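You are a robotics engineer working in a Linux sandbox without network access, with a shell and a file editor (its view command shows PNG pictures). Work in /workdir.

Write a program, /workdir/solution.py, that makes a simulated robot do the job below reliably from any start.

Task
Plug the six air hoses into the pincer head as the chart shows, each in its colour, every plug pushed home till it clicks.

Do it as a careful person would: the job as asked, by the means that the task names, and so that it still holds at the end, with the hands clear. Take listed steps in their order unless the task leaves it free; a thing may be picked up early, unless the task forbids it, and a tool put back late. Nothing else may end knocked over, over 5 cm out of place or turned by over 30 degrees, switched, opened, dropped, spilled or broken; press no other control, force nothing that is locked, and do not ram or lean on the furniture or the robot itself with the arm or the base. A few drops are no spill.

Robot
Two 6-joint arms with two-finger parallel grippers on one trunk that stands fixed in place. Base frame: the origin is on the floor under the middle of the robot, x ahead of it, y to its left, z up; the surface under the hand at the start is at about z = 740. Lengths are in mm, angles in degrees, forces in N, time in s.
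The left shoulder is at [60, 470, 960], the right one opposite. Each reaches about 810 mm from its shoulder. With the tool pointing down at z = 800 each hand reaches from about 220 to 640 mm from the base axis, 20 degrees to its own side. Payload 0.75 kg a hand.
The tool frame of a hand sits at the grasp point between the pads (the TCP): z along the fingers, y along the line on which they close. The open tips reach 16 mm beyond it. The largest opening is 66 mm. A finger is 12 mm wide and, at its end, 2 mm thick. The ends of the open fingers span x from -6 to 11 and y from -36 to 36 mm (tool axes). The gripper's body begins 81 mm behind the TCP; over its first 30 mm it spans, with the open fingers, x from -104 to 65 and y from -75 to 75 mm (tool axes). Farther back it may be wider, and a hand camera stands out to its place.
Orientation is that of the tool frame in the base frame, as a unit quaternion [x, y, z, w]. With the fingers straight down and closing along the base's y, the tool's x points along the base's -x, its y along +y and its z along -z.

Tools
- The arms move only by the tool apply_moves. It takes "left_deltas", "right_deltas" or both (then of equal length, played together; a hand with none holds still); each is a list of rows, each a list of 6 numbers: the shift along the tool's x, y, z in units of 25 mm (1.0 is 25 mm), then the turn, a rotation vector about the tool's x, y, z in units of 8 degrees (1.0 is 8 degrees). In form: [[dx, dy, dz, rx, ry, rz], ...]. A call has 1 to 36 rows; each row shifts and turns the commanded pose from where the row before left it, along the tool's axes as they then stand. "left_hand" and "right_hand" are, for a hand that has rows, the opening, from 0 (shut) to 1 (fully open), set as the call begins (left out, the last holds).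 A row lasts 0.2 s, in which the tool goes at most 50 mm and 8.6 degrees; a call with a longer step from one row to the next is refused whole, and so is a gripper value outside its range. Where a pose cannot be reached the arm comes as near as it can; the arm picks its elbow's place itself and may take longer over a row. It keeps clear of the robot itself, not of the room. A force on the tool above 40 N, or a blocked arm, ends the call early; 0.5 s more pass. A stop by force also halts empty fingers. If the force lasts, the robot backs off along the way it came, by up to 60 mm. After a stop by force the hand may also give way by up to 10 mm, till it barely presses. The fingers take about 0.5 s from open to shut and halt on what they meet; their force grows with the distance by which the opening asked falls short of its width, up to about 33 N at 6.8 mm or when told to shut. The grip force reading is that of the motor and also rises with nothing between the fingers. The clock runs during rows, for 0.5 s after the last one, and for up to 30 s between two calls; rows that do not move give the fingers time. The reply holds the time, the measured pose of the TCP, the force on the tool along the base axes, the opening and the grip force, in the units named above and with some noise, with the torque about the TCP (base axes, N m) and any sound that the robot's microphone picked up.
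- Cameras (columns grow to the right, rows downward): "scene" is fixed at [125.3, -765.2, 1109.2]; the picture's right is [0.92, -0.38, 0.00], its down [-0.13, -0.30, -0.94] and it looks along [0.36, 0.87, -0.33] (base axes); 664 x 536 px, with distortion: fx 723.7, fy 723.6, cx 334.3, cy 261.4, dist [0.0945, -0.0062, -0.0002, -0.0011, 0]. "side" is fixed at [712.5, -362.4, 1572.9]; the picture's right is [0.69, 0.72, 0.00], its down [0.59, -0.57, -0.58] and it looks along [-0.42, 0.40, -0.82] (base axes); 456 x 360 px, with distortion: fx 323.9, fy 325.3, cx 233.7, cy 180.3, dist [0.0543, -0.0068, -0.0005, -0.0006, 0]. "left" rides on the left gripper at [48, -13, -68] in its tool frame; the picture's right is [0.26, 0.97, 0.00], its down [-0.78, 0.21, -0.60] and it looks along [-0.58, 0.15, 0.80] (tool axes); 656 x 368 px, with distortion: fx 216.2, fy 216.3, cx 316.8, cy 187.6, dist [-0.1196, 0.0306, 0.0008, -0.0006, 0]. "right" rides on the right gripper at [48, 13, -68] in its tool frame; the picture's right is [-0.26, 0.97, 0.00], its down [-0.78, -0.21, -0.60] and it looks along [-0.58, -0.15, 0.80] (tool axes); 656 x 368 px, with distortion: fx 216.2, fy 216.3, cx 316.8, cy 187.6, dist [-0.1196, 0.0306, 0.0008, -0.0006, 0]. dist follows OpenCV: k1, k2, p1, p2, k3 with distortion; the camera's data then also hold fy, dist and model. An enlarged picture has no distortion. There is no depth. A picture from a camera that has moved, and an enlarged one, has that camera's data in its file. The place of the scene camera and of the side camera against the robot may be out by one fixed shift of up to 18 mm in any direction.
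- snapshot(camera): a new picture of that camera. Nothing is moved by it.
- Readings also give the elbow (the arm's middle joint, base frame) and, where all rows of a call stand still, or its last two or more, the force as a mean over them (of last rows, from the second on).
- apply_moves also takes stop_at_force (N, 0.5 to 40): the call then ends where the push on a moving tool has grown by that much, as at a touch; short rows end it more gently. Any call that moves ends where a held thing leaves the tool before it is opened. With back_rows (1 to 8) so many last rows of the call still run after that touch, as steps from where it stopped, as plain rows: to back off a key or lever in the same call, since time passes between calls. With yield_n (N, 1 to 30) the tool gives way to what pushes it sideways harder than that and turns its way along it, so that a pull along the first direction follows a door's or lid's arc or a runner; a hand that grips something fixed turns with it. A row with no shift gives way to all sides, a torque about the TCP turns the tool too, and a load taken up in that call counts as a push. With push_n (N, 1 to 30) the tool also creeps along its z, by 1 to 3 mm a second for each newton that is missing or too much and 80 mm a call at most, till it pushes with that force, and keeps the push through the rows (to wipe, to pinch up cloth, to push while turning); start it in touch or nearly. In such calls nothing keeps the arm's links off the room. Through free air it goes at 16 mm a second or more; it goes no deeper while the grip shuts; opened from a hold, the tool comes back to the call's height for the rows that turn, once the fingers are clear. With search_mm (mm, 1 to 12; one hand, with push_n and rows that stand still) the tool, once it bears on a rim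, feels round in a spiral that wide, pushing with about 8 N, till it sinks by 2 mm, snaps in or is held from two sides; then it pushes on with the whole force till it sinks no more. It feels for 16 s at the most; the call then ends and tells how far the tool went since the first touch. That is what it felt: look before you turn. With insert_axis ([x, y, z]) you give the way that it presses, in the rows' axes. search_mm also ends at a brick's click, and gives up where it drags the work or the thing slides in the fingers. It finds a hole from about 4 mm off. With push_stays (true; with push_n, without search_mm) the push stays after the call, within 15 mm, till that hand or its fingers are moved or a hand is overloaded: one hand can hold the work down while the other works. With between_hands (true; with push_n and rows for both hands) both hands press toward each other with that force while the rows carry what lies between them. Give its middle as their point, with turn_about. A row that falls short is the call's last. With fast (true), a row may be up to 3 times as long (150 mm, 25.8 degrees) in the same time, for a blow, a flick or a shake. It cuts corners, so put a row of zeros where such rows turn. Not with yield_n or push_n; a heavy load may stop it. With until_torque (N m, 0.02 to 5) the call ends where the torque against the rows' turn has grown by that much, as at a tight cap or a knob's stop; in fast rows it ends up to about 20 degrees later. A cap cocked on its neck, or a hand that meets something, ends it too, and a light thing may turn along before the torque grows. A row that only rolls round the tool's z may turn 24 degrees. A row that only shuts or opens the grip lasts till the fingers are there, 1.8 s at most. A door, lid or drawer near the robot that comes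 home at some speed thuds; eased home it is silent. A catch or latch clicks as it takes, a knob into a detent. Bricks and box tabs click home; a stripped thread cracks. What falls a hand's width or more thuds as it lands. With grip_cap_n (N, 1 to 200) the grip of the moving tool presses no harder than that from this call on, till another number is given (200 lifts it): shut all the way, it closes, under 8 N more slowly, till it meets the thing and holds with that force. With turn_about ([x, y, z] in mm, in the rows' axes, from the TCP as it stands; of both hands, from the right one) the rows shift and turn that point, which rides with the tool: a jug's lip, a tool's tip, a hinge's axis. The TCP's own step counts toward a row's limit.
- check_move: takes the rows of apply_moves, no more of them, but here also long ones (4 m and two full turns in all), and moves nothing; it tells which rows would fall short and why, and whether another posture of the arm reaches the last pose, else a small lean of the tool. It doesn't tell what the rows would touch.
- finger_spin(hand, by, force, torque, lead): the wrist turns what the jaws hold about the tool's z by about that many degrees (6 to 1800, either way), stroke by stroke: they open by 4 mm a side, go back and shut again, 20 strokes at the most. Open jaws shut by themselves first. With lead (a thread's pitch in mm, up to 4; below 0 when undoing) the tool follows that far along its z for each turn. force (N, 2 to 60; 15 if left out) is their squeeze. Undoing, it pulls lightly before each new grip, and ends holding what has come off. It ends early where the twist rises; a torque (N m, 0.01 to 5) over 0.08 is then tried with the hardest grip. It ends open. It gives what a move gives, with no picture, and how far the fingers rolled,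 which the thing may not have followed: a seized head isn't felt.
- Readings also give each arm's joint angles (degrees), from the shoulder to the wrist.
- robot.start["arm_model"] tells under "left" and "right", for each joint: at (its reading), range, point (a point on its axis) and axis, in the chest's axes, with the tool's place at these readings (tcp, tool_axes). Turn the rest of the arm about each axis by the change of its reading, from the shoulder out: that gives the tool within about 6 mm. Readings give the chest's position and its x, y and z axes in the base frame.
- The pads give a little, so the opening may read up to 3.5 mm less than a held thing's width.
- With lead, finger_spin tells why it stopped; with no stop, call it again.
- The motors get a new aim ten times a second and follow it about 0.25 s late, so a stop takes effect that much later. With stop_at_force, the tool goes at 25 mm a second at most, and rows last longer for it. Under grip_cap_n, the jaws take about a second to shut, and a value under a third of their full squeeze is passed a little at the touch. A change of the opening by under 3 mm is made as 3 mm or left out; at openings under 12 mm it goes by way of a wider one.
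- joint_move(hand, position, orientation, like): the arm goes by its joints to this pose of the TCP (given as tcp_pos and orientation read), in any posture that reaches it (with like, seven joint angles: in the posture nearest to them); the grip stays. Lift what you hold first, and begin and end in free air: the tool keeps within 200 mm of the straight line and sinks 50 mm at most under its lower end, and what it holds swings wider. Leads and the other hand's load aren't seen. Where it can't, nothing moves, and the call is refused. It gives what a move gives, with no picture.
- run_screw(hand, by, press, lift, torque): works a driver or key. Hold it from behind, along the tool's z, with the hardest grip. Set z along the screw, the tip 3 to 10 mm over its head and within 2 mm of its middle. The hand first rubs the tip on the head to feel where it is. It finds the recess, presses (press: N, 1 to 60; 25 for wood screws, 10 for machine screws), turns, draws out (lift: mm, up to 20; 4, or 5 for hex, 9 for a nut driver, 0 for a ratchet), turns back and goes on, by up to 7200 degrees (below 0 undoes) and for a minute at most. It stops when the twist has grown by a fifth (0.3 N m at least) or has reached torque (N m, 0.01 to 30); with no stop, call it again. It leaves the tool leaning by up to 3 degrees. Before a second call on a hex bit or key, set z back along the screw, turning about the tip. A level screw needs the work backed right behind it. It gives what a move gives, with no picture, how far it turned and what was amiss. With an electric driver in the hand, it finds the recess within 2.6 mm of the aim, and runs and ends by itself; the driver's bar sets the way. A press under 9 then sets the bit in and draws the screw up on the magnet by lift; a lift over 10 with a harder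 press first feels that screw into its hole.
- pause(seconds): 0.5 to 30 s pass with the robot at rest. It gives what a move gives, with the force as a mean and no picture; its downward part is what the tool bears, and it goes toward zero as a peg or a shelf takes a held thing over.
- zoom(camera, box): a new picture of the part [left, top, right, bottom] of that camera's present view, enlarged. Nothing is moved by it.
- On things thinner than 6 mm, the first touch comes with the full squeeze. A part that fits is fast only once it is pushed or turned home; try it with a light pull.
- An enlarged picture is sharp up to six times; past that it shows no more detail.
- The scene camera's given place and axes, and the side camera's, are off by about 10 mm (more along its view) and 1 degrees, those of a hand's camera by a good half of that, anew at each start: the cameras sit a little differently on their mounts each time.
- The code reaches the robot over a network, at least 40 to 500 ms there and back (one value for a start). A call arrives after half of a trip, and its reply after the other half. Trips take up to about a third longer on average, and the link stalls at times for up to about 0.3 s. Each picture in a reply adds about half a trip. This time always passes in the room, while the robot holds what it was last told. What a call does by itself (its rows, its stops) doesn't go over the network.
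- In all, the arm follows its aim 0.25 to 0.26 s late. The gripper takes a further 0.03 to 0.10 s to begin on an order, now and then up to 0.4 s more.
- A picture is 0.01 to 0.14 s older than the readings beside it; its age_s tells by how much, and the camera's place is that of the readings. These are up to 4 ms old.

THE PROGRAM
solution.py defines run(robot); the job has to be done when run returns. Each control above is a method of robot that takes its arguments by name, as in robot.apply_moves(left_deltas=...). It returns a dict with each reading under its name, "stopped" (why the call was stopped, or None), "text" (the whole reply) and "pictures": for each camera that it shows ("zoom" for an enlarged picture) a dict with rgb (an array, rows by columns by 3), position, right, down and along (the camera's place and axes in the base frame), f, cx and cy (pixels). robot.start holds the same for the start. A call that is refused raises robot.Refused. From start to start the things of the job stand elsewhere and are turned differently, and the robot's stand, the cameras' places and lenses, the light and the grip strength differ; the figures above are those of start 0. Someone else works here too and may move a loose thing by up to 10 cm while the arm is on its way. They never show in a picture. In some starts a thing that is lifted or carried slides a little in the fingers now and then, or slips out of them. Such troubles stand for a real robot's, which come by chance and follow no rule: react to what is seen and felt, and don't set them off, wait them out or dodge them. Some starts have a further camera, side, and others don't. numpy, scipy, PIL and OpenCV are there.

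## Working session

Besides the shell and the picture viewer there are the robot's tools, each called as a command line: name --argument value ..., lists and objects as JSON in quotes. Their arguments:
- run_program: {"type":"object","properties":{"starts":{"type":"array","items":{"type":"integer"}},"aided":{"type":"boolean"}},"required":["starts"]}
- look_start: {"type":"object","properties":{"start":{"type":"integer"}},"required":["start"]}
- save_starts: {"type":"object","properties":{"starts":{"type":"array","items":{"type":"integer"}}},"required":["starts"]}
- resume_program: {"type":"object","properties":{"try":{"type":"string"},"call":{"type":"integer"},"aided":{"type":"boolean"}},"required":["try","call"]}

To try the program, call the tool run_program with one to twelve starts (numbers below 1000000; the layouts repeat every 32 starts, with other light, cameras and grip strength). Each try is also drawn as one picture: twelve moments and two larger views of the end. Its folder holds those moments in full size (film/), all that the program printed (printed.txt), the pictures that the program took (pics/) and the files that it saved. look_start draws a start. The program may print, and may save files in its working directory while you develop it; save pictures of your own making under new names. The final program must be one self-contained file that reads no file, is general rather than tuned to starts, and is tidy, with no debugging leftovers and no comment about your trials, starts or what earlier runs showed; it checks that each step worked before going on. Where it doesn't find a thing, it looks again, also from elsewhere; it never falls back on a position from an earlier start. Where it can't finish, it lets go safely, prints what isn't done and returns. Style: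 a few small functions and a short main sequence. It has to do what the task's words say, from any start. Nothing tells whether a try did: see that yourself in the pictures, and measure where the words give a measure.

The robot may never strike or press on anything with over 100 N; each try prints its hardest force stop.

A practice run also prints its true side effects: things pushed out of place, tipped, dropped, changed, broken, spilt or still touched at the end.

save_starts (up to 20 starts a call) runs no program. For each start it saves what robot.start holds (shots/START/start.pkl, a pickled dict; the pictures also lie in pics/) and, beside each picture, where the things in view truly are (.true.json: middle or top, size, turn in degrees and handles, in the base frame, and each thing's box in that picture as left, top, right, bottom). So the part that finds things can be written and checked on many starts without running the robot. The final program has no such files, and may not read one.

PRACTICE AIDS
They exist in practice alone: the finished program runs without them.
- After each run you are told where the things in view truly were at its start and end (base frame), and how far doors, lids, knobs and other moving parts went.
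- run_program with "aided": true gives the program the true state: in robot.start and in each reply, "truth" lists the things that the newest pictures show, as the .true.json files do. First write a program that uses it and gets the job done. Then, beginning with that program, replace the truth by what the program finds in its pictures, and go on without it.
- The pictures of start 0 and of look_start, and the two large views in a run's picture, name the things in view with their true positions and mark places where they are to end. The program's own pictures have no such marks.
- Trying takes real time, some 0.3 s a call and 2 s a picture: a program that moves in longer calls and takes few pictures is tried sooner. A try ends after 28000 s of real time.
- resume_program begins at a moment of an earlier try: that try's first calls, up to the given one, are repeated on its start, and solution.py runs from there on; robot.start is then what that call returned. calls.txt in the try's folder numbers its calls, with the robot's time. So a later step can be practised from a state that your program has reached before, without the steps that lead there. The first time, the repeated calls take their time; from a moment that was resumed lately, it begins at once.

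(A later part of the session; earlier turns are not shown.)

```bash
cd /workdir && wc -l src/*.py && cat src/00_head.py src/10_geo.py src/20_kin.py src/30_arm.py
```

```text
   27 src/00_head.py
   52 src/10_geo.py
   54 src/20_kin.py
  149 src/30_arm.py
   84 src/40_view.py
   84 src/50_plug.py
  111 src/60_cell.py
   62 src/65_find.py
  110 src/68_plan.py
  128 src/70_pick.py
  100 src/75_insert.py
   81 src/80_job.py
 1042 total
import functools

import cv2
import numpy as np
from scipy.optimize import least_squares, linear_sum_assignment
from scipy.spatial.transform import Rotation
import pickle  #D
np.set_printoptions(suppress=True, precision=1, linewidth=200)  #D
LOG = open('log.txt', 'a')  #D
def log(*a): print(*a, file=LOG, flush=True)  #D

# The chart in working order: the middle pincer first, and red before the blue that arches over it.
CHART = [("3", "TOE red"), ("5", "TOE blue"), ("2", "LEFT red"), ("1", "LEFT blue"), ("4", "RIGHT red"), ("6", "RIGHT blue")]
SPARE = "4"  # while it is free, a plug can stand in this port to change hands

# The head's frame: origin in the middle of the numbered row, x towards the pincers, z up.
PORTS = {str(i + 1): (0, 100 - 40 * i) for i in range(6)}
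PORTS.update({f"{name} {colour}": (x, y) for colour, x in (("red", 67), ("blue", 132))
              for name, y in (("LEFT", 95), ("TOE", 0), ("RIGHT", -95))})
PORTS = {name: np.array([x, y, 0.0]) for name, (x, y) in PORTS.items()}
HOLES = np.array(list(PORTS.values()))
TABLE = -43.0
# Solid parts as (x from, x to, y from, y to, top).
BLOCKS = np.array([(-52, 215, -148, 148, -35), (-47, 16, -118, 118, 0)]
                  + [(50, 148, y - 18, y + 18, 0) for y in (-95, 0, 95)]
                  + [(148, 215, y - 14, y + 14, -6) for y in (-95, 0, 95)], float)
CHART_ROOM = np.array([(x, 450, -260, 260, top) for x, top in ((255, 55), (295, 155), (335, 240))], float)


# ---------------------------------------------------------------- geometry

X, Y, Z = np.eye(3)


def frame(R=np.eye(3), p=(0, 0, 0)):
    M = np.eye(4)
    M[:3, :3], M[:3, 3] = R, p
    return M


def inv(M):
    return frame(M[:3, :3].T, -M[:3, :3].T @ M[:3, 3])


def rot(axis, degrees=1):
    return cv2.Rodrigues(np.radians(degrees) * np.asarray(axis, float))[0]


def to_vec(M):
    return np.r_[M[:3, 3], np.degrees(cv2.Rodrigues(M[:3, :3])[0].ravel())]


def from_vec(v):
    return frame(rot(v[3:]), v[:3])


def apply(M, points):
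    return np.asarray(points) @ M[:3, :3].T + M[:3, 3]


def shifted(M, v):
    return frame(M[:3, :3], M[:3, 3] + v)


def norm(v):
    return np.linalg.norm(v, axis=-1)


def unit(v):
    return v / (norm(v)[..., None] + 1e-12)


def heading(v):
    return np.degrees(np.arctan2(v[1], v[0]))


def leaning(yaw, tilt, roll=0):
    """Fingers down, leaning by tilt towards yaw; the camera is underneath at roll 0, on top at 180."""
    return rot(Z, yaw) @ rot(Y, -tilt) @ np.diag([-1.0, 1, -1]) @ rot(Z, roll)


# ---------------------------------------------------------------- kinematics

SIGN = {"left": -1, "right": 1}
UPPER, FORE, HAND = np.hypot(300, 60), 300.0, 199.7
LOW, HIGH = np.array([[-170, -100, 5, -168, 12, -168], [170, 68, 172, 168, 121, 168.0]])
REACH = 596
STAND = np.array([172, 825])  # the robot's own stand reaches this far ahead and this high
STIFFNESS = np.array([50, 270, 225, 45, 45, 15.0])


def shoulder(side):
    return np.array([60, -470 * SIGN[side], 960.0])


def forward(side, q):
    s = SIGN[side]
    upper = rot(Z, s * q[0]) @ rot(Y, q[1])
    fore = upper @ rot(Y, q[2])
    R = fore @ rot(Z, s * q[3]) @ rot(Y, q[4]) @ rot(Z, s * q[5])
    return frame(R, shoulder(side) + upper @ [60, 0, 300] + FORE * fore[:, 2] + HAND * R[:, 2])


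def inverse(side, M):
    """Joint angles with the elbow up and the wrist unflipped; a pose too far away is approached."""
    s, w = SIGN[side], M[:3, 3] - HAND * M[:3, 2] - shoulder(side)
    d = min(norm(w), REACH + 6)
    zenith = np.arctan2(norm(w[:2]), w[2])
    upper = np.degrees(zenith - np.arccos((UPPER ** 2 + d * d - FORE ** 2) / (2 * UPPER * d)) - np.arctan(0.2))
    fore = np.degrees(zenith + np.arccos((FORE ** 2 + d * d - UPPER ** 2) / (2 * FORE * d)))
    R = (rot(Z, heading(w)) @ rot(Y, fore)).T @ M[:3, :3]
    return np.array([s * heading(w), upper, fore - upper, s * heading(R[:2, 2]),
                     np.degrees(np.arccos(np.clip(R[2, 2], -1, 1))), s * heading(R[2, :2] * [-1, 1])])


def lead_for(side, q, point, force):
    """Degrees by which the joints must be aimed ahead for a point of the tool to push with this force."""
    torques = [(apply(forward(side, q + e), point) - apply(forward(side, q - e), point)) @ force / 1000 / np.radians(2)
               for e in np.eye(6)]
    return np.degrees(torques / STIFFNESS)


@functools.lru_cache
def hand_outline(opening):
    """Points on the hand's outer edges in the tool frame."""
    w, edges = opening / 2, []
    for y in (-27, 0, 27):
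        edges += [[(-40, y, -80), (-104, y, -98), (-116, y, -121), (-75, y, -140), (-35, y, -200)],
                  [(30, y, -75), (54, y, -72), (62, y, -83), (35, y, -200)]]
    for s, t in ((1, 1), (1, -1), (-1, 1), (-1, -1)):
        edges += [[(4 + 5 * t, s * (w + 2), 16), (3 + 13 * t, s * (w + 13), -13), (28 * t, s * (w + 21), -50),
                   (24 * t, 77 * s, -73), (24 * t, 77 * s, -99)], [(4 + 5 * t, s * w, 16), (28 * t, s * w, -50)]]
    return np.vstack([np.linspace(a, b, 6) for edge in edges for a, b in zip(edge, edge[1:])])


# ---------------------------------------------------------------- arms

class Trouble(Exception):
    """A step did not work out."""


def camera_pose(picture):
    U, _, V = np.linalg.svd(np.array([picture["right"], picture["down"], picture["along"]]).T)
    return frame(U @ V, picture["position"])


class Arm:
    """One arm in the head's frame. Its true pose is the reading corrected by the calibration."""

    def __init__(self, robot, side, plugged):
        self.robot, self.side, self.sign, self.plugged = robot, side, SIGN[side], plugged
        self.lens, self.gaps = robot.start["pictures"][side], [np.zeros(3)]
        self.read(robot.start)
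        self.base, self.offsets = frame(p=(-400, 0, TABLE - 740)), np.zeros(6)
        turn = inv(self.tcp) @ camera_pose(self.lens)
        self.mount = self.nominal_mount = frame(turn[:3, :3], (47.5, 12.6 * self.sign, -67.6))
        self.other = self.held = self.port = None
        self.misses = []

    def read(self, reply):
        """Take in a reply. The TCP's reading is shifted to agree with the places that pictures give."""
        turn = Rotation.from_quat(reply[self.side + "_orientation"]).as_matrix()
        self.tcp = frame(turn, reply[self.side + "_tcp_pos"])
        self.reading = inverse(self.side, shifted(self.tcp, np.median(self.gaps, 0)))
        self.force = np.array(reply.get(self.side + "_mean force", reply[self.side + "_contact_force"]))
        self.width = reply[self.side + "_gripper_width"]
        self.reply = reply

    @property
    def q(self):
        return self.reading + self.offsets

    @property
    def pose(self):
        return self.at(self.q)

    @property
    def plug(self):
        """The held plug in the head's frame (held is the same in the tool's frame)."""
        return self.held.moved(self.pose)

    def at(self, q):
        return self.base @ forward(self.side, q)

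    def joints(self, M):
        return inverse(self.side, inv(self.base) @ M)

    def azimuth(self, point):
        """The heading from the shoulder to a point."""
        return heading(point - apply(self.base, shoulder(self.side)))

    def room(self, M):
        """About how many degrees the arm is from a joint limit or from its stand; negative if out of reach."""
        reading = self.joints(M) - self.offsets
        stretch = REACH - norm(apply(inv(self.base) @ M, -HAND * Z) - shoulder(self.side))
        stand = (apply(forward(self.side, reading), hand_outline(66))[:, [0, 2]] - STAND).max(1).min()
        return min((reading - LOW).min(), (HIGH - reading).min(), stretch / 2, stand / 2)

    def with_wrist(self, q, position):
        """Keep the wrist angles of q and bring the TCP to position with the first three joints."""
        q = q.copy()
        for _ in range(10):
            q[:3] += 0.7 * (self.joints(frame(self.at(q)[:3, :3], position)) - q)[:3]
        return q

    def rows(self, waypoints, step, start=None):
        """Rows through joint waypoints. Starting from the measured pose takes up what the joints lag."""
        rows, q0 = [], self.reading if start is None else start - self.offsets
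        for q1 in np.reshape(waypoints, (-1, 6)) - self.offsets:
            gap = to_vec(inv(forward(self.side, q0)) @ forward(self.side, q1))
            n = int(max(norm(gap[:3]) / step, norm(gap[3:]) / 6.5, abs(q1 - q0).max() / 10)) + 1
            poses = [forward(self.side, q) for q in np.linspace(q0, q1, n + 1)]
            rows += [(to_vec(inv(a) @ b) / [25, 25, 25, 8, 8, 8]).tolist() for a, b in zip(poses, poses[1:])]
            q0 = q1
        self.target = self.at(q0 + self.offsets)[:3, 3]  #D
        return rows

    def play(self, waypoints, opening=None, still=1, step=30, start=None):
        options = {} if opening is None else {self.side + "_hand": opening / 66}
        send({self: self.rows(waypoints, step, start)}, still, **options)

    def line(self, M):
        """Joint waypoints that take the TCP along a straight line."""
        gap = to_vec(inv(self.pose) @ M)
        n = int(max(norm(gap[:3]) / 20, norm(gap[3:]) / 6)) + 1
        return [self.joints(self.pose @ from_vec(gap * k / n)) for k in range(1, n + 1)]

    def straight(self, M, **options):
        self.play(self.line(M), **options)

    def settle(self, M, tolerance=1.0, tries=5):
        """Reach M precisely. Every joint arrives the way it turns in a descent, so its friction repeats."""
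        q = self.joints(M)
        rise = self.joints(shifted(M, 8 * Z)) - q
        back = q + rise + np.where(abs(rise) > 0.05, np.sign(rise), -1) * [1.2, 1.0, 0.9, 1.0, 1.0, 1.0]
        for attempt in range(tries):
            start = self.q if attempt < 2 else (self.q + q) / 2
            self.play([back, back, *np.linspace(back, q, 4)], start=start)
            if norm((self.pose[:3, 3] - M[:3, 3]) * [1, 1, 0.6]) < tolerance:
                break

    def zoom(self, box):
        """An undistorted picture with the calibrated camera pose."""
        picture = self.robot.zoom(camera=self.side, box=[int(b) for b in box])["pictures"]["zoom"]
        tcp = camera_pose(picture) @ inv(self.nominal_mount)
        self.gaps.append(tcp[:3, 3] - self.tcp[:3, 3])
        reading = inverse(self.side, tcp)
        return View(picture, reading, self.at(reading + self.offsets) @ self.mount)

    def look(self, point, radius):
        """An enlarged picture round a point."""
        p = apply(inv(self.pose @ self.mount), point)
        rows, columns = self.lens["rgb"].shape[:2]
        half = np.clip(radius * self.lens["f"] / p[2], 55, 240) * np.array([1, rows / columns])
        middle = p[:2] / p[2] * self.lens["f"] + [self.lens["cx"], self.lens["cy"]]
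        middle = np.clip(middle, half, [columns, rows] - half)
        return self.zoom(np.r_[middle - half, middle + half])


def send(rows, still=1, **options):
    """Play the rows of one arm or of both. A stop, or a plug that is no longer held, is trouble."""
    first = next(iter(rows))
    count = max(map(len, rows.values())) + still
    for i in range(0, count, 36):
        deltas = {arm.side + "_deltas": (own + [[0.0] * 6] * count)[i:min(i + 36, count)] for arm, own in rows.items()}
        reply = first.robot.apply_moves(**deltas, **options)
        for arm in (first, first.other):
            arm.read(reply)
        odd = [l for l in reply['text'].split('\n') if not l.startswith(('time_s', 'left_', 'right_', 'chest', 'left joints', 'right joints'))]  #D
        for a in rows: log('  ', a.side[0], reply['time_s'], 'p', a.pose[:3, 3], 'e', a.pose[:3, 3] - a.target, 'F', a.force, 'q', a.q.round().astype(int), 'w', a.width, reply['stopped'] or '', *odd)  #D
        lost = [arm for arm in (first, first.other) if arm.held and arm.width < 8]
        for arm in lost:
            arm.held = None
        if lost or reply["stopped"]:
            raise Trouble(reply["stopped"] or "a plug slipped out of the fingers")


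def both_arms(robot):
    plugged = {}  # the ports with a plug in them, and whether it has clicked
    left, right = Arm(robot, "left", plugged), Arm(robot, "right", plugged)
    left.other, right.other = right, left
    return {"left": left, "right": right}
```

```bash
cd /workdir && cat src/75_insert.py src/80_job.py e_full.py mk.sh devrun.py
```

```text
# ---------------------------------------------------------------- plugging in

FINGER_CORNER = np.array([9, 0, 16.3])


def watching(arm, point, yaw):
    """A pose from which this arm sees, past its own plug, a point that the other one leans over at this yaw."""
    R = leaning(arm.sign * max(65, 120 - abs(yaw)), 48)
    poses = (facing(arm, R, point, distance, -0.33 * arm.sign) for distance in (200, 230, 260))
    return max(poses, key=lambda M: min(arm.room(M), 3))


def measure(arm):
    """Find with both cameras how the plug sits in the fingers."""
    plug, tool = arm.plug, arm.pose
    views = [eye.look(plug.centre, 46) for eye in (arm, arm.other)]
    between_pads = lambda centres, axes: (apply(inv(tool), centres)[:, 1] / 8) ** 2 + (axes @ tool[:3, 1] / 0.3) ** 2
    fits = [fit_plug(views, plug, spread, between_pads) for spread in ((1, 0.03), (2.5, 0.1), (4, 0.2))]
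    arm.held = max(fits, key=lambda fit: fit.score).moved(inv(tool))
    log('held', arm.held.centre, 'tip', arm.held.at(TIP), 'ang %.1f %.1f' % (heading(arm.held.axis[[0, 2]]), np.degrees(arm.held.axis[1])), [round(float(f.score), 2) for f in fits])  #D
    for v in views: keep(v, 'held', arm.plug)  #D


def press(arm, M, point, forces, farthest):
    """Push down along the vertical through M, force by force, till the tool has gone so far or a snap is heard.
    Drift is met by a side force, so that the plug does not jam. Tells whether it snapped."""
    aim, side, snapped = arm.q, np.zeros(3), False
    for force in [*forces, 0]:
        off = arm.pose[:3, 3] - M[:3, 3]
        side = np.clip(side - 0.6 * off * [1, 1, 0], -5, 5)
        if snapped or abs(off[2]) > farthest or abs(arm.force[2]) > 35:
            force, side = 0, 0 * side
        q = arm.joints(shifted(M, (off[2] - np.sign(force)) * Z))
        start, aim = aim, q + lead_for(arm.side, q, point, side - force * Z)
        arm.play(np.linspace(start, aim, 4)[1:], start=start)
        log('     press', force, 'sunk %.1f' % (M[2, 3] - arm.pose[2, 3]), side)  #D
        snapped = snapped or "snap" in arm.reply["text"]
        if force == 0:
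            return snapped


def lean_over(arm, port, held=GOOD_GRIP):
    cost, yaw = best_yaw(arm, port, held=held)
    log('PORT', port, arm.side, yaw, round(min(cost, 999)), arm.reply['time_s'])  #D
    if yaw is None:
        raise Trouble(f"port {port} is out of reach")
    return yaw


def start_plug(arm, port):
    """Bring the held plug over a port, push it in as far as it goes easily, and let go."""
    hole, yaw = PORTS[port], lean_over(arm, port, arm.held)
    M = hovering(holding(arm.held, yaw, hole))
    travel({arm: M, arm.other: watching(arm.other, apply(M, arm.held.centre), yaw)}, still=3)
    measure(arm)
    M = holding(arm.held, yaw, hole)
    arm.play(arm.line(shifted(hovering(M), (40 - HOVER) * Z)), step=15, still=0)
    arm.straight(shifted(M, 16 * Z), step=10)
    arm.settle(shifted(M, 3 * Z), 0.8)
    keep(arm.look(hole + 15 * Z, 60), 'above', arm.plug, hole); log('above', arm.plug.at(TIP) - hole)  #D
    arm.straight(shifted(M, -3 * Z), step=2)
    snapped = press(arm, M, arm.held.at(TIP), (4, 8, 12), 6.5)
    log('started', arm.plug.at(TIP) - hole)  #D
    if arm.plug.at(TIP)[2] > -5:
        raise Trouble(f"the plug did not enter port {port}")
    arm.plugged[port] = snapped
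    let_go(arm)


def standing(port, colour=None):
    """A plug that has been started in this port."""
    return Plug(colour, PORTS[port] + (TIP - 7.5) * Z, -Z)


def push_home(arm, port):
    """Shut the fingers round the hose behind a started plug and push on the plug's back till it snaps."""
    R = leaning(lean_over(arm, port), 48)
    M = frame(R, standing(port).at(-TIP - 4) + unit(R[:, 2] * [1, 1, 0]) - R @ FINGER_CORNER)
    travel({arm: M @ frame(p=-55 * Z)}, gap=0, opening=22)
    arm.straight(shifted(M, 8 * Z), step=12)
    arm.settle(M, 1.2, 3)
    arm.play([], opening=0, still=4)
    arm.plugged[port] = press(arm, M, FINGER_CORNER, (7, 12, 16, 20, 23, 26, 26, 28, 28, 30, 32, 34), 13)
    let_go(arm)
    if not arm.plugged[port]:
        raise Trouble(f"the plug in port {port} did not click")
    log('HOME', port)  #D


def take_out(arm, port, colour):
    """Take a started plug and pull it out of its port."""
    plug = standing(port, colour)
    close_in(arm, plug, holding(GOOD_GRIP, lean_over(arm, port), plug.at(TIP)))
    M, q = arm.pose, arm.q
    arm.play([q + lead_for(arm.side, q, arm.held.at(TIP), 14 * Z)], step=3)
    log('pulled', arm.pose[:3, 3] - M[:3, 3])  #D
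    arm.straight(shifted(M, 50 * Z), step=5)
    del arm.plugged[port]


# ---------------------------------------------------------------- the job

def handier(arms, port):
    return min(arms.values(), key=lambda arm: best_yaw(arm, port)[0])


def must_change_hands(arm, port, neighbours=None):
    return best_yaw(arm, port, neighbours)[0] > best_yaw(arm.other, port, neighbours)[0] + RELAY_COST


def take_both_ends(arms, hoses):
    """One step towards having a plug of the hose well held in each hand. Tells whether that is so already."""
    holders = [arm for arm in arms.values() if arm.held]
    if not holders:
        pick_hose(arms, hoses)
    elif len(holders) == 1:
        park(holders[0].other) if holders[0].pose[2, 3] < 150 else None
        hang(holders[0])
        catch(holders[0].other)
    elif any(map(badly_held, holders)):
        arm = next(filter(badly_held, holders))
        hand_over(arm)
        catch(arm)
    else:
        return True


def next_step(arms, hoses):
    """Bring the first of these hoses one step on, from what the hands hold and what is in the ports."""
    (number, ring), colour, plugged = hoses[0], colour_of(hoses[0]), arms["left"].plugged
    holder = {arm.port: arm for arm in arms.values() if arm.held}
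    if ring not in plugged:
        if take_both_ends(arms, hoses):
            start_plug(holder[ring], ring)
    elif number in plugged:
        port = ring if plugged[number] else number
        arm = handier(arms, port)
        park(arm.other)
        push_home(arm, port)
    elif holder:
        relay = SPARE not in plugged and must_change_hands(holder[number], number)
        start_plug(holder[number], SPARE if relay else number)
    elif plugged.get(SPARE) is False:
        arm = handier(arms, number)
        park(arm.other)
        arm.port = number
        take_out(arm, SPARE, colour)
    else:
        arm = handier(arms, ring)
        park(arm.other)
        arm.port, arm.other.port = ring, number
        take_out(arm, ring, colour)


def back_off(arms):
    """After trouble: raise the hands that are low, keeping what they hold."""
    for arm in arms.values():
        if arm.pose[2, 3] < 120:
            arm.straight(shifted(arm.pose, 50 * Z), step=15) if arm.held else let_go(arm)


def connect(arms, hoses):
    """Plug the first of these hoses in, going on after trouble. Tells whether both its plugs clicked."""
    troubles = 0
    while troubles < 4 and not all(map(arms["left"].plugged.get, hoses[0])):
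        try:
            next_step(arms, hoses)
        except Trouble as trouble:
            troubles += 1
            print(f"hose {hoses[0][0]}: {trouble}")
            log('TROUBLE', trouble, arms['left'].reply['time_s'])  #D
            peek(arms['left'], [50, 0, 100], 450, 'scene')  #D
            back_off(arms)
    return all(map(arms["left"].plugged.get, hoses[0]))


def work_order(arms):
    """The chart's hoses; the spare port's own hose comes last if the one after it has to change hands."""
    return CHART[:4] + CHART[:3:-1] if must_change_hands(arms["left"], "6", PORTS.keys() - {"4"}) else CHART

SWING = 1

def run(robot):
    arms = fresh(robot)
    set_up(arms)
    dump(arms)
    hoses = work_order(arms)
    for i, hose in enumerate(hoses[:LIMIT]):
        log('HOSE', hose, arms['left'].reply['time_s'])
        done = connect(arms, hoses[i:])
        print(hose[0], done, end='; ')
        if not done: break
        park(*arms.values())
        peek(arms['left'], [50, 0, 30], 170)
LIMIT = 6
#!/bin/bash
# dev build: library + helpers + experiment
cd /workdir; cat src/[0-8]*.py devrun.py ${1:-e.py} > solution.py; python3 -m py_compile solution.py


FIXED = {}


def dump(arms, name='st.pkl', extra=None):
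    pickle.dump(({s: (a.base, a.offsets, a.mount, a.nominal_mount, {k: a.lens[k] for k in ('rgb', 'f', 'cx', 'cy', 'position', 'right', 'down', 'along')}, a.gaps) for s, a in arms.items()}, FIXED, extra), open(name, 'wb'))


def restore(robot, name):
    st, fixed, extra = pickle.load(open(name, 'rb')); FIXED.update(fixed)
    robot.start['pictures'] = {s: v[4] for s, v in st.items()}
    arms = both_arms(robot)
    for s, a in arms.items(): a.base, a.offsets, a.mount, a.nominal_mount, _, a.gaps = st[s]; a.read(robot.start)
    return arms if extra is None else (arms, extra)


def fresh(robot):
    FIXED.update({k: {n: v[n] for n in ('rgb', 'f', 'cx', 'cy', 'position', 'right', 'down', 'along')} for k, v in robot.start['pictures'].items() if k in ('side', 'scene')})
    return both_arms(robot)


def peek(arm, c, half=200, cam=None):
    cam = cam or ('side' if 'side' in FIXED else 'scene'); c = apply(inv(arm.base), np.array(c, float))
    sc = FIXED[cam]; u = View(sc, None, camera_pose(sc)).project(c); k = half * sc['f'] / norm(c - sc['position']); h, w = sc['rgb'].shape[:2]
    return arm.robot.zoom(camera=cam, box=[max(0, int(u[0] - k)), max(0, int(u[1] - .8 * k)), min(w, int(u[0] + k)), min(h, int(u[1] + .8 * k))])


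def plain(x):
    if isinstance(x, Plug): return dict(colour=x.colour, centre=x.centre, axis=x.axis, score=x.score)
    return [plain(y) for y in x] if isinstance(x, (list, tuple)) else x


def unplain(x):
    if isinstance(x, dict): return Plug(**x)
    return [unplain(y) for y in x] if isinstance(x, (list, tuple)) else x


def keep(view, tag, *extra):
    with open('views.pks', 'ab') as f: pickle.dump((tag, cv2.imencode('.jpg', view.rgb[:, :, ::-1], [1, 97, cv2.IMWRITE_JPEG_SAMPLING_FACTOR, cv2.IMWRITE_JPEG_SAMPLING_FACTOR_444])[1], view.f, view.centre, view.pose, plain(extra)), f)
    return view


def views(path):
    out = []
    if path.endswith('pkl'):
        return [(tag, View(dict(rgb=cv2.imdecode(png, 1), f=f, cx=c[0], cy=c[1]), None, pose), extra) for tag, png, f, c, pose, extra in pickle.load(open(path, 'rb'))]
    with open(sorted(glob.glob('/workdir/runs/' + path + '*/views.pks'), key=len)[0], 'rb') as file:
        while file.peek(1):
            tag, png, f, c, pose, extra = pickle.load(file)
            out.append((tag, View(dict(rgb=cv2.imdecode(png, 1)[:, :, ::-1].copy(), f=f, cx=c[0], cy=c[1]), None, pose), unplain(extra)))
    return out


def draw(view, c, d=None, im=None, col=(0, 255, 0)):
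    if d is None: c, d = c.centre, c.axis
    im = view.rgb.copy() if im is None else im
    for u in view.project(on_plug(view.eye, c, d, plug_edges())): cv2.circle(im, tuple((u * 16).astype(int)), 14, col, -1, 16, 4)
    return im
```

```bash
cd /workdir && cat src/40_view.py src/50_plug.py src/60_cell.py src/65_find.py
```

```text
# ---------------------------------------------------------------- pictures

class View:
    """A picture and the pose of the camera that took it."""

    def __init__(self, picture, reading, pose):
        self.rgb, self.f = picture["rgb"], picture["f"]
        self.centre = np.array([picture["cx"], picture["cy"]])
        self.reading, self.pose = reading, pose
        self.smooth = cv2.GaussianBlur(self.rgb.astype(np.float32), (0, 0), 0.8)

    @property
    def eye(self):
        return self.pose[:3, 3]

    def project(self, points, pose=None):
        p = apply(inv(self.pose if pose is None else pose), points)
        return p[..., :2] / np.maximum(p[..., 2:], 1) * self.f + self.centre

    def rays(self, pixels):
        p = (np.asarray(pixels, float) - self.centre) / self.f
        return np.concatenate([p, np.ones_like(p[..., :1])], -1) @ self.pose[:3, :3].T

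    def on_level(self, pixels, z):
        d = self.rays(pixels)
        return self.eye + d * (z - self.eye[2]) / d[..., 2:]

    def sample(self, pixels, image=None):
        """Colours (or another image) at these pixels; NaN outside the picture."""
        image = self.smooth if image is None else image
        u = pixels.reshape(-1, pixels.shape[-2], 2).astype(np.float32)
        parts = [cv2.remap(image, v, None, cv2.INTER_LINEAR, borderValue=(np.nan,) * 3)
                 for v in np.array_split(u, len(u) // 30000 + 1)]
        return np.concatenate(parts).reshape(pixels.shape[:-1] + image.shape[2:])


def dark_spots(view, size=27):
    """Centres of small, dark, elliptical spots."""
    grey = cv2.GaussianBlur(view.rgb.astype(np.float32).max(2), (0, 0), 0.7)
    around = cv2.morphologyEx(grey, cv2.MORPH_CLOSE, cv2.getStructuringElement(cv2.MORPH_ELLIPSE, (size, size)))
    mask = ((grey < 0.68 * around) & (around > 50)).astype(np.uint8)
    spots = []
    for contour in cv2.findContours(mask, cv2.RETR_LIST, cv2.CHAIN_APPROX_NONE)[0]:
        if len(contour) >= 8:
            middle, (a, b), _ = cv2.fitEllipse(contour)
            if 0.3 * b < a and b < size and abs(cv2.contourArea(contour) / (np.pi * a * b / 4) - 1) < 0.1:
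                spots.append(middle)
    return np.reshape(spots, (-1, 2))


def match_holes(view, camera, spots, index):
    """Refine the camera's pose in the head's frame, given the spot that shows each hole (-1: none)."""
    seen = index >= 0
    fit = least_squares(lambda v: (view.project(HOLES[seen], camera @ from_vec(v)) - spots[index[seen]]).ravel(),
                        np.zeros(6), loss="soft_l1", f_scale=0.4)
    camera = camera @ from_vec(fit.x)
    gaps = norm(view.project(HOLES, camera)[:, None] - spots)
    return camera, np.where(gaps.min(1) < 1.5, gaps.argmin(1), -1)


def find_head(view):
    """The camera's pose in the head's frame from the pattern of the ports, or None."""
    spots = dark_spots(view)
    if len(spots) < 6:
        return None
    seen = view.on_level(spots, 0) @ [1, 1j, 0]
    model, matches = HOLES @ [1, 1j, 0], set()
    for a, b in zip(*np.triu_indices(len(model), 1)):
        scale = (seen - seen[:, None]) / (model[b] - model[a])
        for i, j in zip(*np.nonzero((abs(abs(scale) - 1) < 0.22) & (abs(np.angle(scale)) < 0.5))):
            gaps = abs((seen[i] + scale[i, j] * (model - model[a]))[:, None] - seen)
            matches.add((np.clip(1 - gaps.min(1) / 8, 0, 1).sum(), tuple(np.where(gaps.min(1) < 8, gaps.argmin(1), -1))))
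    best, most = None, 5
    for index in list(dict.fromkeys(index for _, index in sorted(matches, reverse=True)))[:5]:
        camera, index = view.pose, np.array(index)
        for _ in range(2):
            if (index >= 0).sum() >= 5:
                camera, index = match_holes(view, camera, spots, index)
        found = index >= 0
        if found.sum() > most and found[6:].sum() >= 2 and found[:6].sum() >= 2:
            best, most = camera, found.sum()
    return best


# ---------------------------------------------------------------- plugs

TINT = {"red": np.array([1.0, -0.7, -0.3]), "blue": np.array([-0.8, -0.1, 0.9])}
TIP, SHOULDER, RADIUS = 21.0, 9.0, 6.8
HUE, DARK, ANY = range(3)


class Plug:
    """A plug's colour, its centre, and its axis, which points to the tip."""

    def __init__(self, colour, centre, axis, score=0):
        self.colour, self.centre, self.axis, self.score = colour, centre, axis, score

    def at(self, s):
        return self.centre + s * self.axis

    def moved(self, M):
        return Plug(self.colour, apply(M, self.centre), M[:3, :3] @ self.axis, self.score)
    def __repr__(self): return f'{self.colour}{self.centre}h{heading(self.axis):.0f}p{np.degrees(np.arcsin(self.axis[2])):.0f}s{self.score:.2f}'  #D


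def plug_edges():
    """Edges of a plug: along its axis, radius, place across it, outward step (along, radial), kind."""
    edges = []
    for t in np.linspace(-0.8, 0.8, 7):
        edges += [(s, RADIUS, t, out, 0, kind) for s, out, kind in ((-8, 1, HUE), (3, -1, DARK), (5, 1, DARK), (9, 1, ANY))]
    for t in (-1, 1):
        edges += [(s, RADIUS, t, 0, 1, HUE) for s in (-16.5, -15, -13, -11, -9.5)]
        edges += [(s, RADIUS + s + 18, t, -0.7, 0.7, HUE) for s in (-19, -20)]
        edges += [(s, RADIUS, t, 0, 1, DARK) for s in (3.7, 4.3)] + [(s, RADIUS, t, 0, 1, ANY) for s in (6, 7, 8)]
        edges += [(s, 2.95, t, 0, 1, ANY) for s in (12, 14, 16, 18)] + [(20, 2, t, 0.7, 0.7, ANY)]
    return np.array(edges, float)


EDGES = plug_edges()


def on_plug(eye, centre, axis, places):
    """Points on the side of the plug that faces the eye, for many poses at once."""
    centre, axis = centre[..., None, :], axis[..., None, :]
    towards = eye - centre - ((eye - centre) * axis).sum(-1, keepdims=True) * axis
    s, r, t = places.T[:3, :, None]
    angle = np.arcsin(t) * (1 - 2 / np.pi * r / np.maximum(norm(towards)[..., None], 20))
    return centre + s * axis + r * (np.cos(angle) * unit(towards) + np.sin(angle) * np.cross(axis, unit(towards)))


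def edge_strength(view, colour, centre, axis, width):
    """For each pose and edge, how clearly the picture shows it (about 0 to 1)."""
    width = max(width, 1.2 * np.median(norm(centre - view.eye)) / view.f)
    step = np.c_[EDGES[:, 3:5], np.zeros(len(EDGES))] * width
    inner, outer = (view.sample(view.project(on_plug(view.eye, centre, axis, EDGES[:, :3] + k * step))) for k in (-1, 1))
    change = np.nan_to_num(np.log((inner + 12) / (outer + 12)))
    return np.tanh(np.select([EDGES[:, 5] == HUE, EDGES[:, 5] == DARK],
                             [change @ TINT[colour] / 0.6, -change.mean(-1) / 0.5], norm(change) / 0.8))


def fit_plug(views, guess, spread, penalty=lambda centres, axes: 0, rounds=20):
    """Search round a guess for the pose whose edges show best in these views."""
    random = np.random.default_rng(0)
    mean, cov = np.r_[guess.centre, guess.axis], np.diag(np.square(np.repeat(spread, 3)))
    for width in np.r_[np.geomspace(1.2, 0.22, rounds - 4), [0.22] * 4]:
        poses = random.multivariate_normal(mean, cov, 500)
        poses[0] = mean
        poses[:, 3:] = unit(poses[:, 3:])
        scores = np.mean([edge_strength(view, guess.colour, poses[:, :3], poses[:, 3:], width) for view in views], (0, 2))
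        best = np.argsort(penalty(poses[:, :3], poses[:, 3:]) - scores)[:40]
        mean = poses[best].mean(0)
        cov = 0.25 * cov + 0.9 * np.cov(poses[best].T)
    return Plug(guess.colour, mean[:3], unit(mean[3:]), scores[best].mean())


def find_hole(view, point):
    """Where the picture shows the port expected at point, and how much of its rim is in sight."""
    grid = np.arange(-4, 4.1, 0.2)
    middles = point + np.stack(np.meshgrid(grid, grid, [0]), -1).reshape(-1, 1, 3)
    rim = np.array([rot(Z, a) @ X for a in range(0, 360, 15)])
    inner, outer = (np.nan_to_num(view.sample(view.project(middles + r * rim)).min(-1)) for r in (2.9, 4.3))
    contrast = np.tanh((outer - inner) / (np.median(outer) + 5) / 0.3)
    score = contrast.mean(1)
    top = score > score.max() - 0.03
    ray = unit(middles[top].mean((0, 1)) - view.eye)
    return view.eye + ray * (ray @ (point - view.eye)), (contrast[score.argmax()] > 0.25).mean()


# ---------------------------------------------------------------- moving about

def ground(points, plugged=(), margin=0, wary=False):
    """Height of the solids under these points, grown sideways by margin; if wary, with the hoses and the chart."""
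    plugs = [(x - 7, x + 7, y - 7, y + 7, 31 + 50 * wary) for x, y, _ in (PORTS[name] for name in plugged)]
    boxes = np.vstack([BLOCKS, *plugs, *CHART_ROOM[:3 * wary]])
    p = np.asarray(points)[..., None, :2]
    inside = ((p > boxes[:, [0, 2]] - margin) & (p < boxes[:, [1, 3]] + margin)).all(-1)
    return np.where(inside, boxes[:, 4], TABLE).max(-1)


def clearance(M, opening, *surroundings):
    """Height of the hand above the things under it."""
    points = apply(M, hand_outline(opening))
    return (points[:, 2] - ground(points, *surroundings)).min()


def route(arm, M, shares, gap):
    """Joint waypoints to M: the TCP on a straight line, raised where the hand needs it."""
    joints, line = arm.q + np.outer(shares, arm.joints(M) - arm.q), arm.pose[:3, 3] + np.outer(shares, (M - arm.pose)[:3, 3])
    lack = [gap - clearance(arm.at(arm.with_wrist(q, p)), arm.width, arm.plugged, 20, True) for q, p in zip(joints, line)]
    steps = abs(np.arange(len(shares)) - np.arange(len(shares))[:, None])
    lift = np.clip((lack - 15.0 * np.maximum(steps - 1, 0)).max(1), 0, None)
    if lift.max() > 0: log('route', arm.side, len(shares), 'lift', lift.max().round(), lift[0].round(), lift[-1].round())  #D
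    return [arm.with_wrist(q, p + up * Z) for q, p, up in zip(joints, line, lift)] + [joints[-1]]


def travel(goals, gap=25, opening=None, still=1, gently=False):
    """Take one arm or both through free air to their goals; gently, so that what hangs from a hand does not swing."""
    n = 2 + int(max(max(norm((M - arm.pose)[:3, 3]) / 25, abs(arm.joints(M) - arm.q).max() / 5.5) for arm, M in goals.items()))
    shares = np.polyval([6, -15, 10, 0, 0, 0], np.linspace(0, 1, 34)) if gently else np.linspace(0, 1, n)
    options = {arm.side + "_hand": opening / 66 for arm in goals if opening and not arm.held}
    send({arm: arm.rows(route(arm, M, shares, gap), 30) for arm, M in goals.items()}, still, **options)


def overlook(arm, x=50, y=260):
    """A pose from which the hand's camera looks down on a place; y counts towards the arm's own side."""
    poses = (frame(leaning(yaw * arm.sign, 42, 180), (x - back, -(y + 100) * arm.sign, 150))
             for yaw in (90, 70) for back in (0, 30, 60, 90))
    return max(poses, key=lambda M: min(arm.room(M), 4))


def park(*arms):
    """Take these arms out of the way, to where they see the loose hoses."""
    goals = {arm: overlook(arm) for arm in arms}
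    if any(norm((M - arm.pose)[:3, 3]) > 20 for arm, M in goals.items()):
        travel(goals, gap=60, opening=66, still=3)


# ---------------------------------------------------------------- calibration

def locate_head(arms):
    """Find the head roughly and make it the origin for both arms. Gives the arm that saw it."""
    for side, x, y in (("left", 0, 40), ("right", 0, -40), ("left", 70, 110), ("right", 70, -110),
                       ("left", -60, 0), ("right", -60, 0)):
        arm = arms[side]
        travel({arm: frame(leaning(20 * arm.sign, 10), (x, y, 170))}, opening=66, still=3)
        view = arm.zoom([100, 0, 540, 250])
        camera = find_head(view)
        if camera is not None:
            change = camera @ inv(view.pose)
            for each in arms.values():
                each.base = frame(rot(Z, heading(change[:2, 0])), change[:3, 3] * [1, 1, 0]) @ each.base
            return arm
        park(arm)
    raise Trouble("the pincer head was not found")


def facing(arm, R, point, distance, aside=0):
    """The tool pose with turn R whose camera sees the point above the fingers."""
    return frame(R, point - R @ apply(arm.mount, distance * unit(np.array([aside, -0.35, 1]))))


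def calibrate(arm):
    """Look at the ports from many sides; fit the arm's base, joint offsets and camera mount to that."""
    sightings = []
    for yaw, tilt, roll in ((-30, 5, 0), (0, 30, 0), (0, 0, 0), (20, -20, 0), (50, 10, 0), (80, 30, 0), (90, 0, 0),
                            (110, 15, 0), (130, 25, 0), (130, 10, 180), (130, 40, 180), (100, 20, 180),
                            (95, 45, 180), (70, 40, 180), (0, 45, 180), (-10, 25, 180)):
        poses = [facing(arm, leaning(yaw * arm.sign, tilt, roll), np.array([x, y * arm.sign, 0]), distance)
                 for x, y, distance in ((50, -10, 190), (40, -40, 170), (40, -60, 210), (30, -70, 160), (0, -100, 190))]
        poses = [M for M in poses if arm.room(M) > 3 and clearance(M, 66, (), 30, True) > 50]
        if poses:
            travel({arm: poses[0]}, gap=55, opening=66, still=3)
            view = arm.zoom([110, 0, 530, 236])
            sightings.append((view.reading, find_head(view)))
    log('sight', [int(c is not None) for r, c in sightings])  #D
    sightings = [(reading, camera) for reading, camera in sightings if camera is not None]
    if len(sightings) < 4:
        raise Trouble(f"the {arm.side} hand's camera did not see the head often enough")

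    def residuals(x):
        gaps = [to_vec(inv(from_vec(x[:6]) @ arm.base @ forward(arm.side, reading + x[6:12])
                           @ arm.nominal_mount @ from_vec(x[12:])) @ camera) for reading, camera in sightings]
        likely = [30, 30, 5, 0.5, 0.5, 5] + [1, 1, 1, 2, 2, 2] + [6, 6, 8, 0.8, 0.8, 0.8]
        return np.r_[np.ravel(np.multiply(gaps, [5, 5, 5, 20, 20, 20])), x / likely]

    fit = least_squares(residuals, np.zeros(18), loss="soft_l1", f_scale=2)
    x = fit.x
    arm.base, arm.offsets, arm.mount = from_vec(x[:6]) @ arm.base, x[6:12], arm.nominal_mount @ from_vec(x[12:])
    log('cal', arm.side, len(sightings), inv(arm.base)[:3, 3], x, 'res %.2f %.2f' % (np.median(abs(fit.fun[:-18])) / 5, abs(fit.fun[:-18]).max() / 5))  #D


def set_up(arms):
    park(*arms.values())
    first = locate_head(arms)
    for arm in sorted(arms.values(), key=lambda a: a is not first):
        calibrate(arm)
        park(arm)


# ---------------------------------------------------------------- finding loose plugs

def sleeve_spots(view, colour, distance):
    """Pixels where there is a patch of this colour as thick as a plug's sleeve."""
    scale = view.f / distance
    tint = np.clip(view.smooth @ TINT[colour] / np.percentile(view.smooth, 75), 0, None).astype(np.float32)
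    disc = lambda mm: cv2.getStructuringElement(cv2.MORPH_ELLIPSE, (int(mm * scale) | 1,) * 2)
    thick = cv2.morphologyEx(tint, cv2.MORPH_OPEN, disc(6))
    patch = cv2.GaussianBlur(thick - cv2.morphologyEx(thick, cv2.MORPH_OPEN, disc(24)), (0, 0), 2 * scale)
    rows, columns = np.nonzero((patch == cv2.dilate(patch, disc(16))) & (patch > 0.06))
    return np.c_[columns, rows][np.argsort(-patch[rows, columns])[:14]]


def resting(centres, axes):
    """A mild penalty for poses in which a plug would not lie flat on what is under it."""
    return 0.03 * np.tanh(abs(centres[:, 2] - ground(centres) - RADIUS) / 4) + 0.03 * np.tanh(abs(axes[:, 2]) / 0.1)


def plug_at(view, colour, pixel):
    """The best lying plug whose sleeve is at this pixel."""
    sleeves = [view.on_level(pixel, level + RADIUS) for level in (0, -35, TABLE)]
    sleeve = next((p for p in sleeves if ground(p, (), 3) + RADIUS >= p[2] - 1), sleeves[-1])
    poses = np.array([np.r_[sleeve + rot(Z, a) @ [13.5 + along, across, 0], rot(Z, a) @ X]
                      for a in range(0, 360, 12) for along in (-3, -1.5, 0, 1.5, 3) for across in (-2, 0, 2)])
    best = poses[edge_strength(view, colour, poses[:, :3], poses[:, 3:], 1.3).mean(1).argmax()]
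    return fit_plug([view], Plug(colour, best[:3], best[3:]), (1.5, 0.1), resting, rounds=10)


def lying_plugs(arm, colour):
    """The plugs of this colour that lie under the hand's camera."""
    view = arm.zoom([90, 0, 566, 268])
    plugs = [plug_at(view, colour, pixel) for pixel in sleeve_spots(view, colour, view.eye[2] - TABLE)]
    keep(view, 'survey', plugs)  #D
    return [plug for plug in plugs if plug.score > 0.33 and plug.centre[0] < 315 and ground(plug.centre, arm.plugged, 12) <= 0]


def survey(arms, colour, place):
    """The loose plugs of this colour that the arms see from where they are parked, or over another place."""
    plugs = []
    for arm in arms.values():
        if place:
            travel({arm: overlook(arm, *place)}, still=3)
        plugs += lying_plugs(arm, colour)
        park(arm)
    plugs.sort(key=lambda plug: -plug.score)
    return [plug for i, plug in enumerate(plugs) if all(norm(plug.centre - better.centre) > 15 for better in plugs[:i])]


def hanging_plug(views, colour, near):
    """The best plug that hangs near this point, or None. The second view tells how far it is from the first."""
    first, second = views
    distance, plugs = norm(first.eye - near), []
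    for ray in unit(first.rays(sleeve_spots(first, colour, distance))):
        seen = fit_plug([first], Plug(colour, first.eye + distance * ray - 13.5 * Z, -Z), (6, 0.1), rounds=14)
        if seen.score > 0.25:
            centres = first.eye + np.outer(distance + np.arange(-70, 70), unit(seen.centre - first.eye))
            centre = centres[edge_strength(second, colour, centres, seen.axis + 0 * centres, 1.2).mean(1).argmax()]
            plugs.append(fit_plug(views, Plug(colour, centre, seen.axis), (1.5, 0.1)))
    log('hanging', near, plugs)  #D
    return max((plug for plug in plugs if plug.score > 0.36), key=lambda plug: plug.score, default=None)
```

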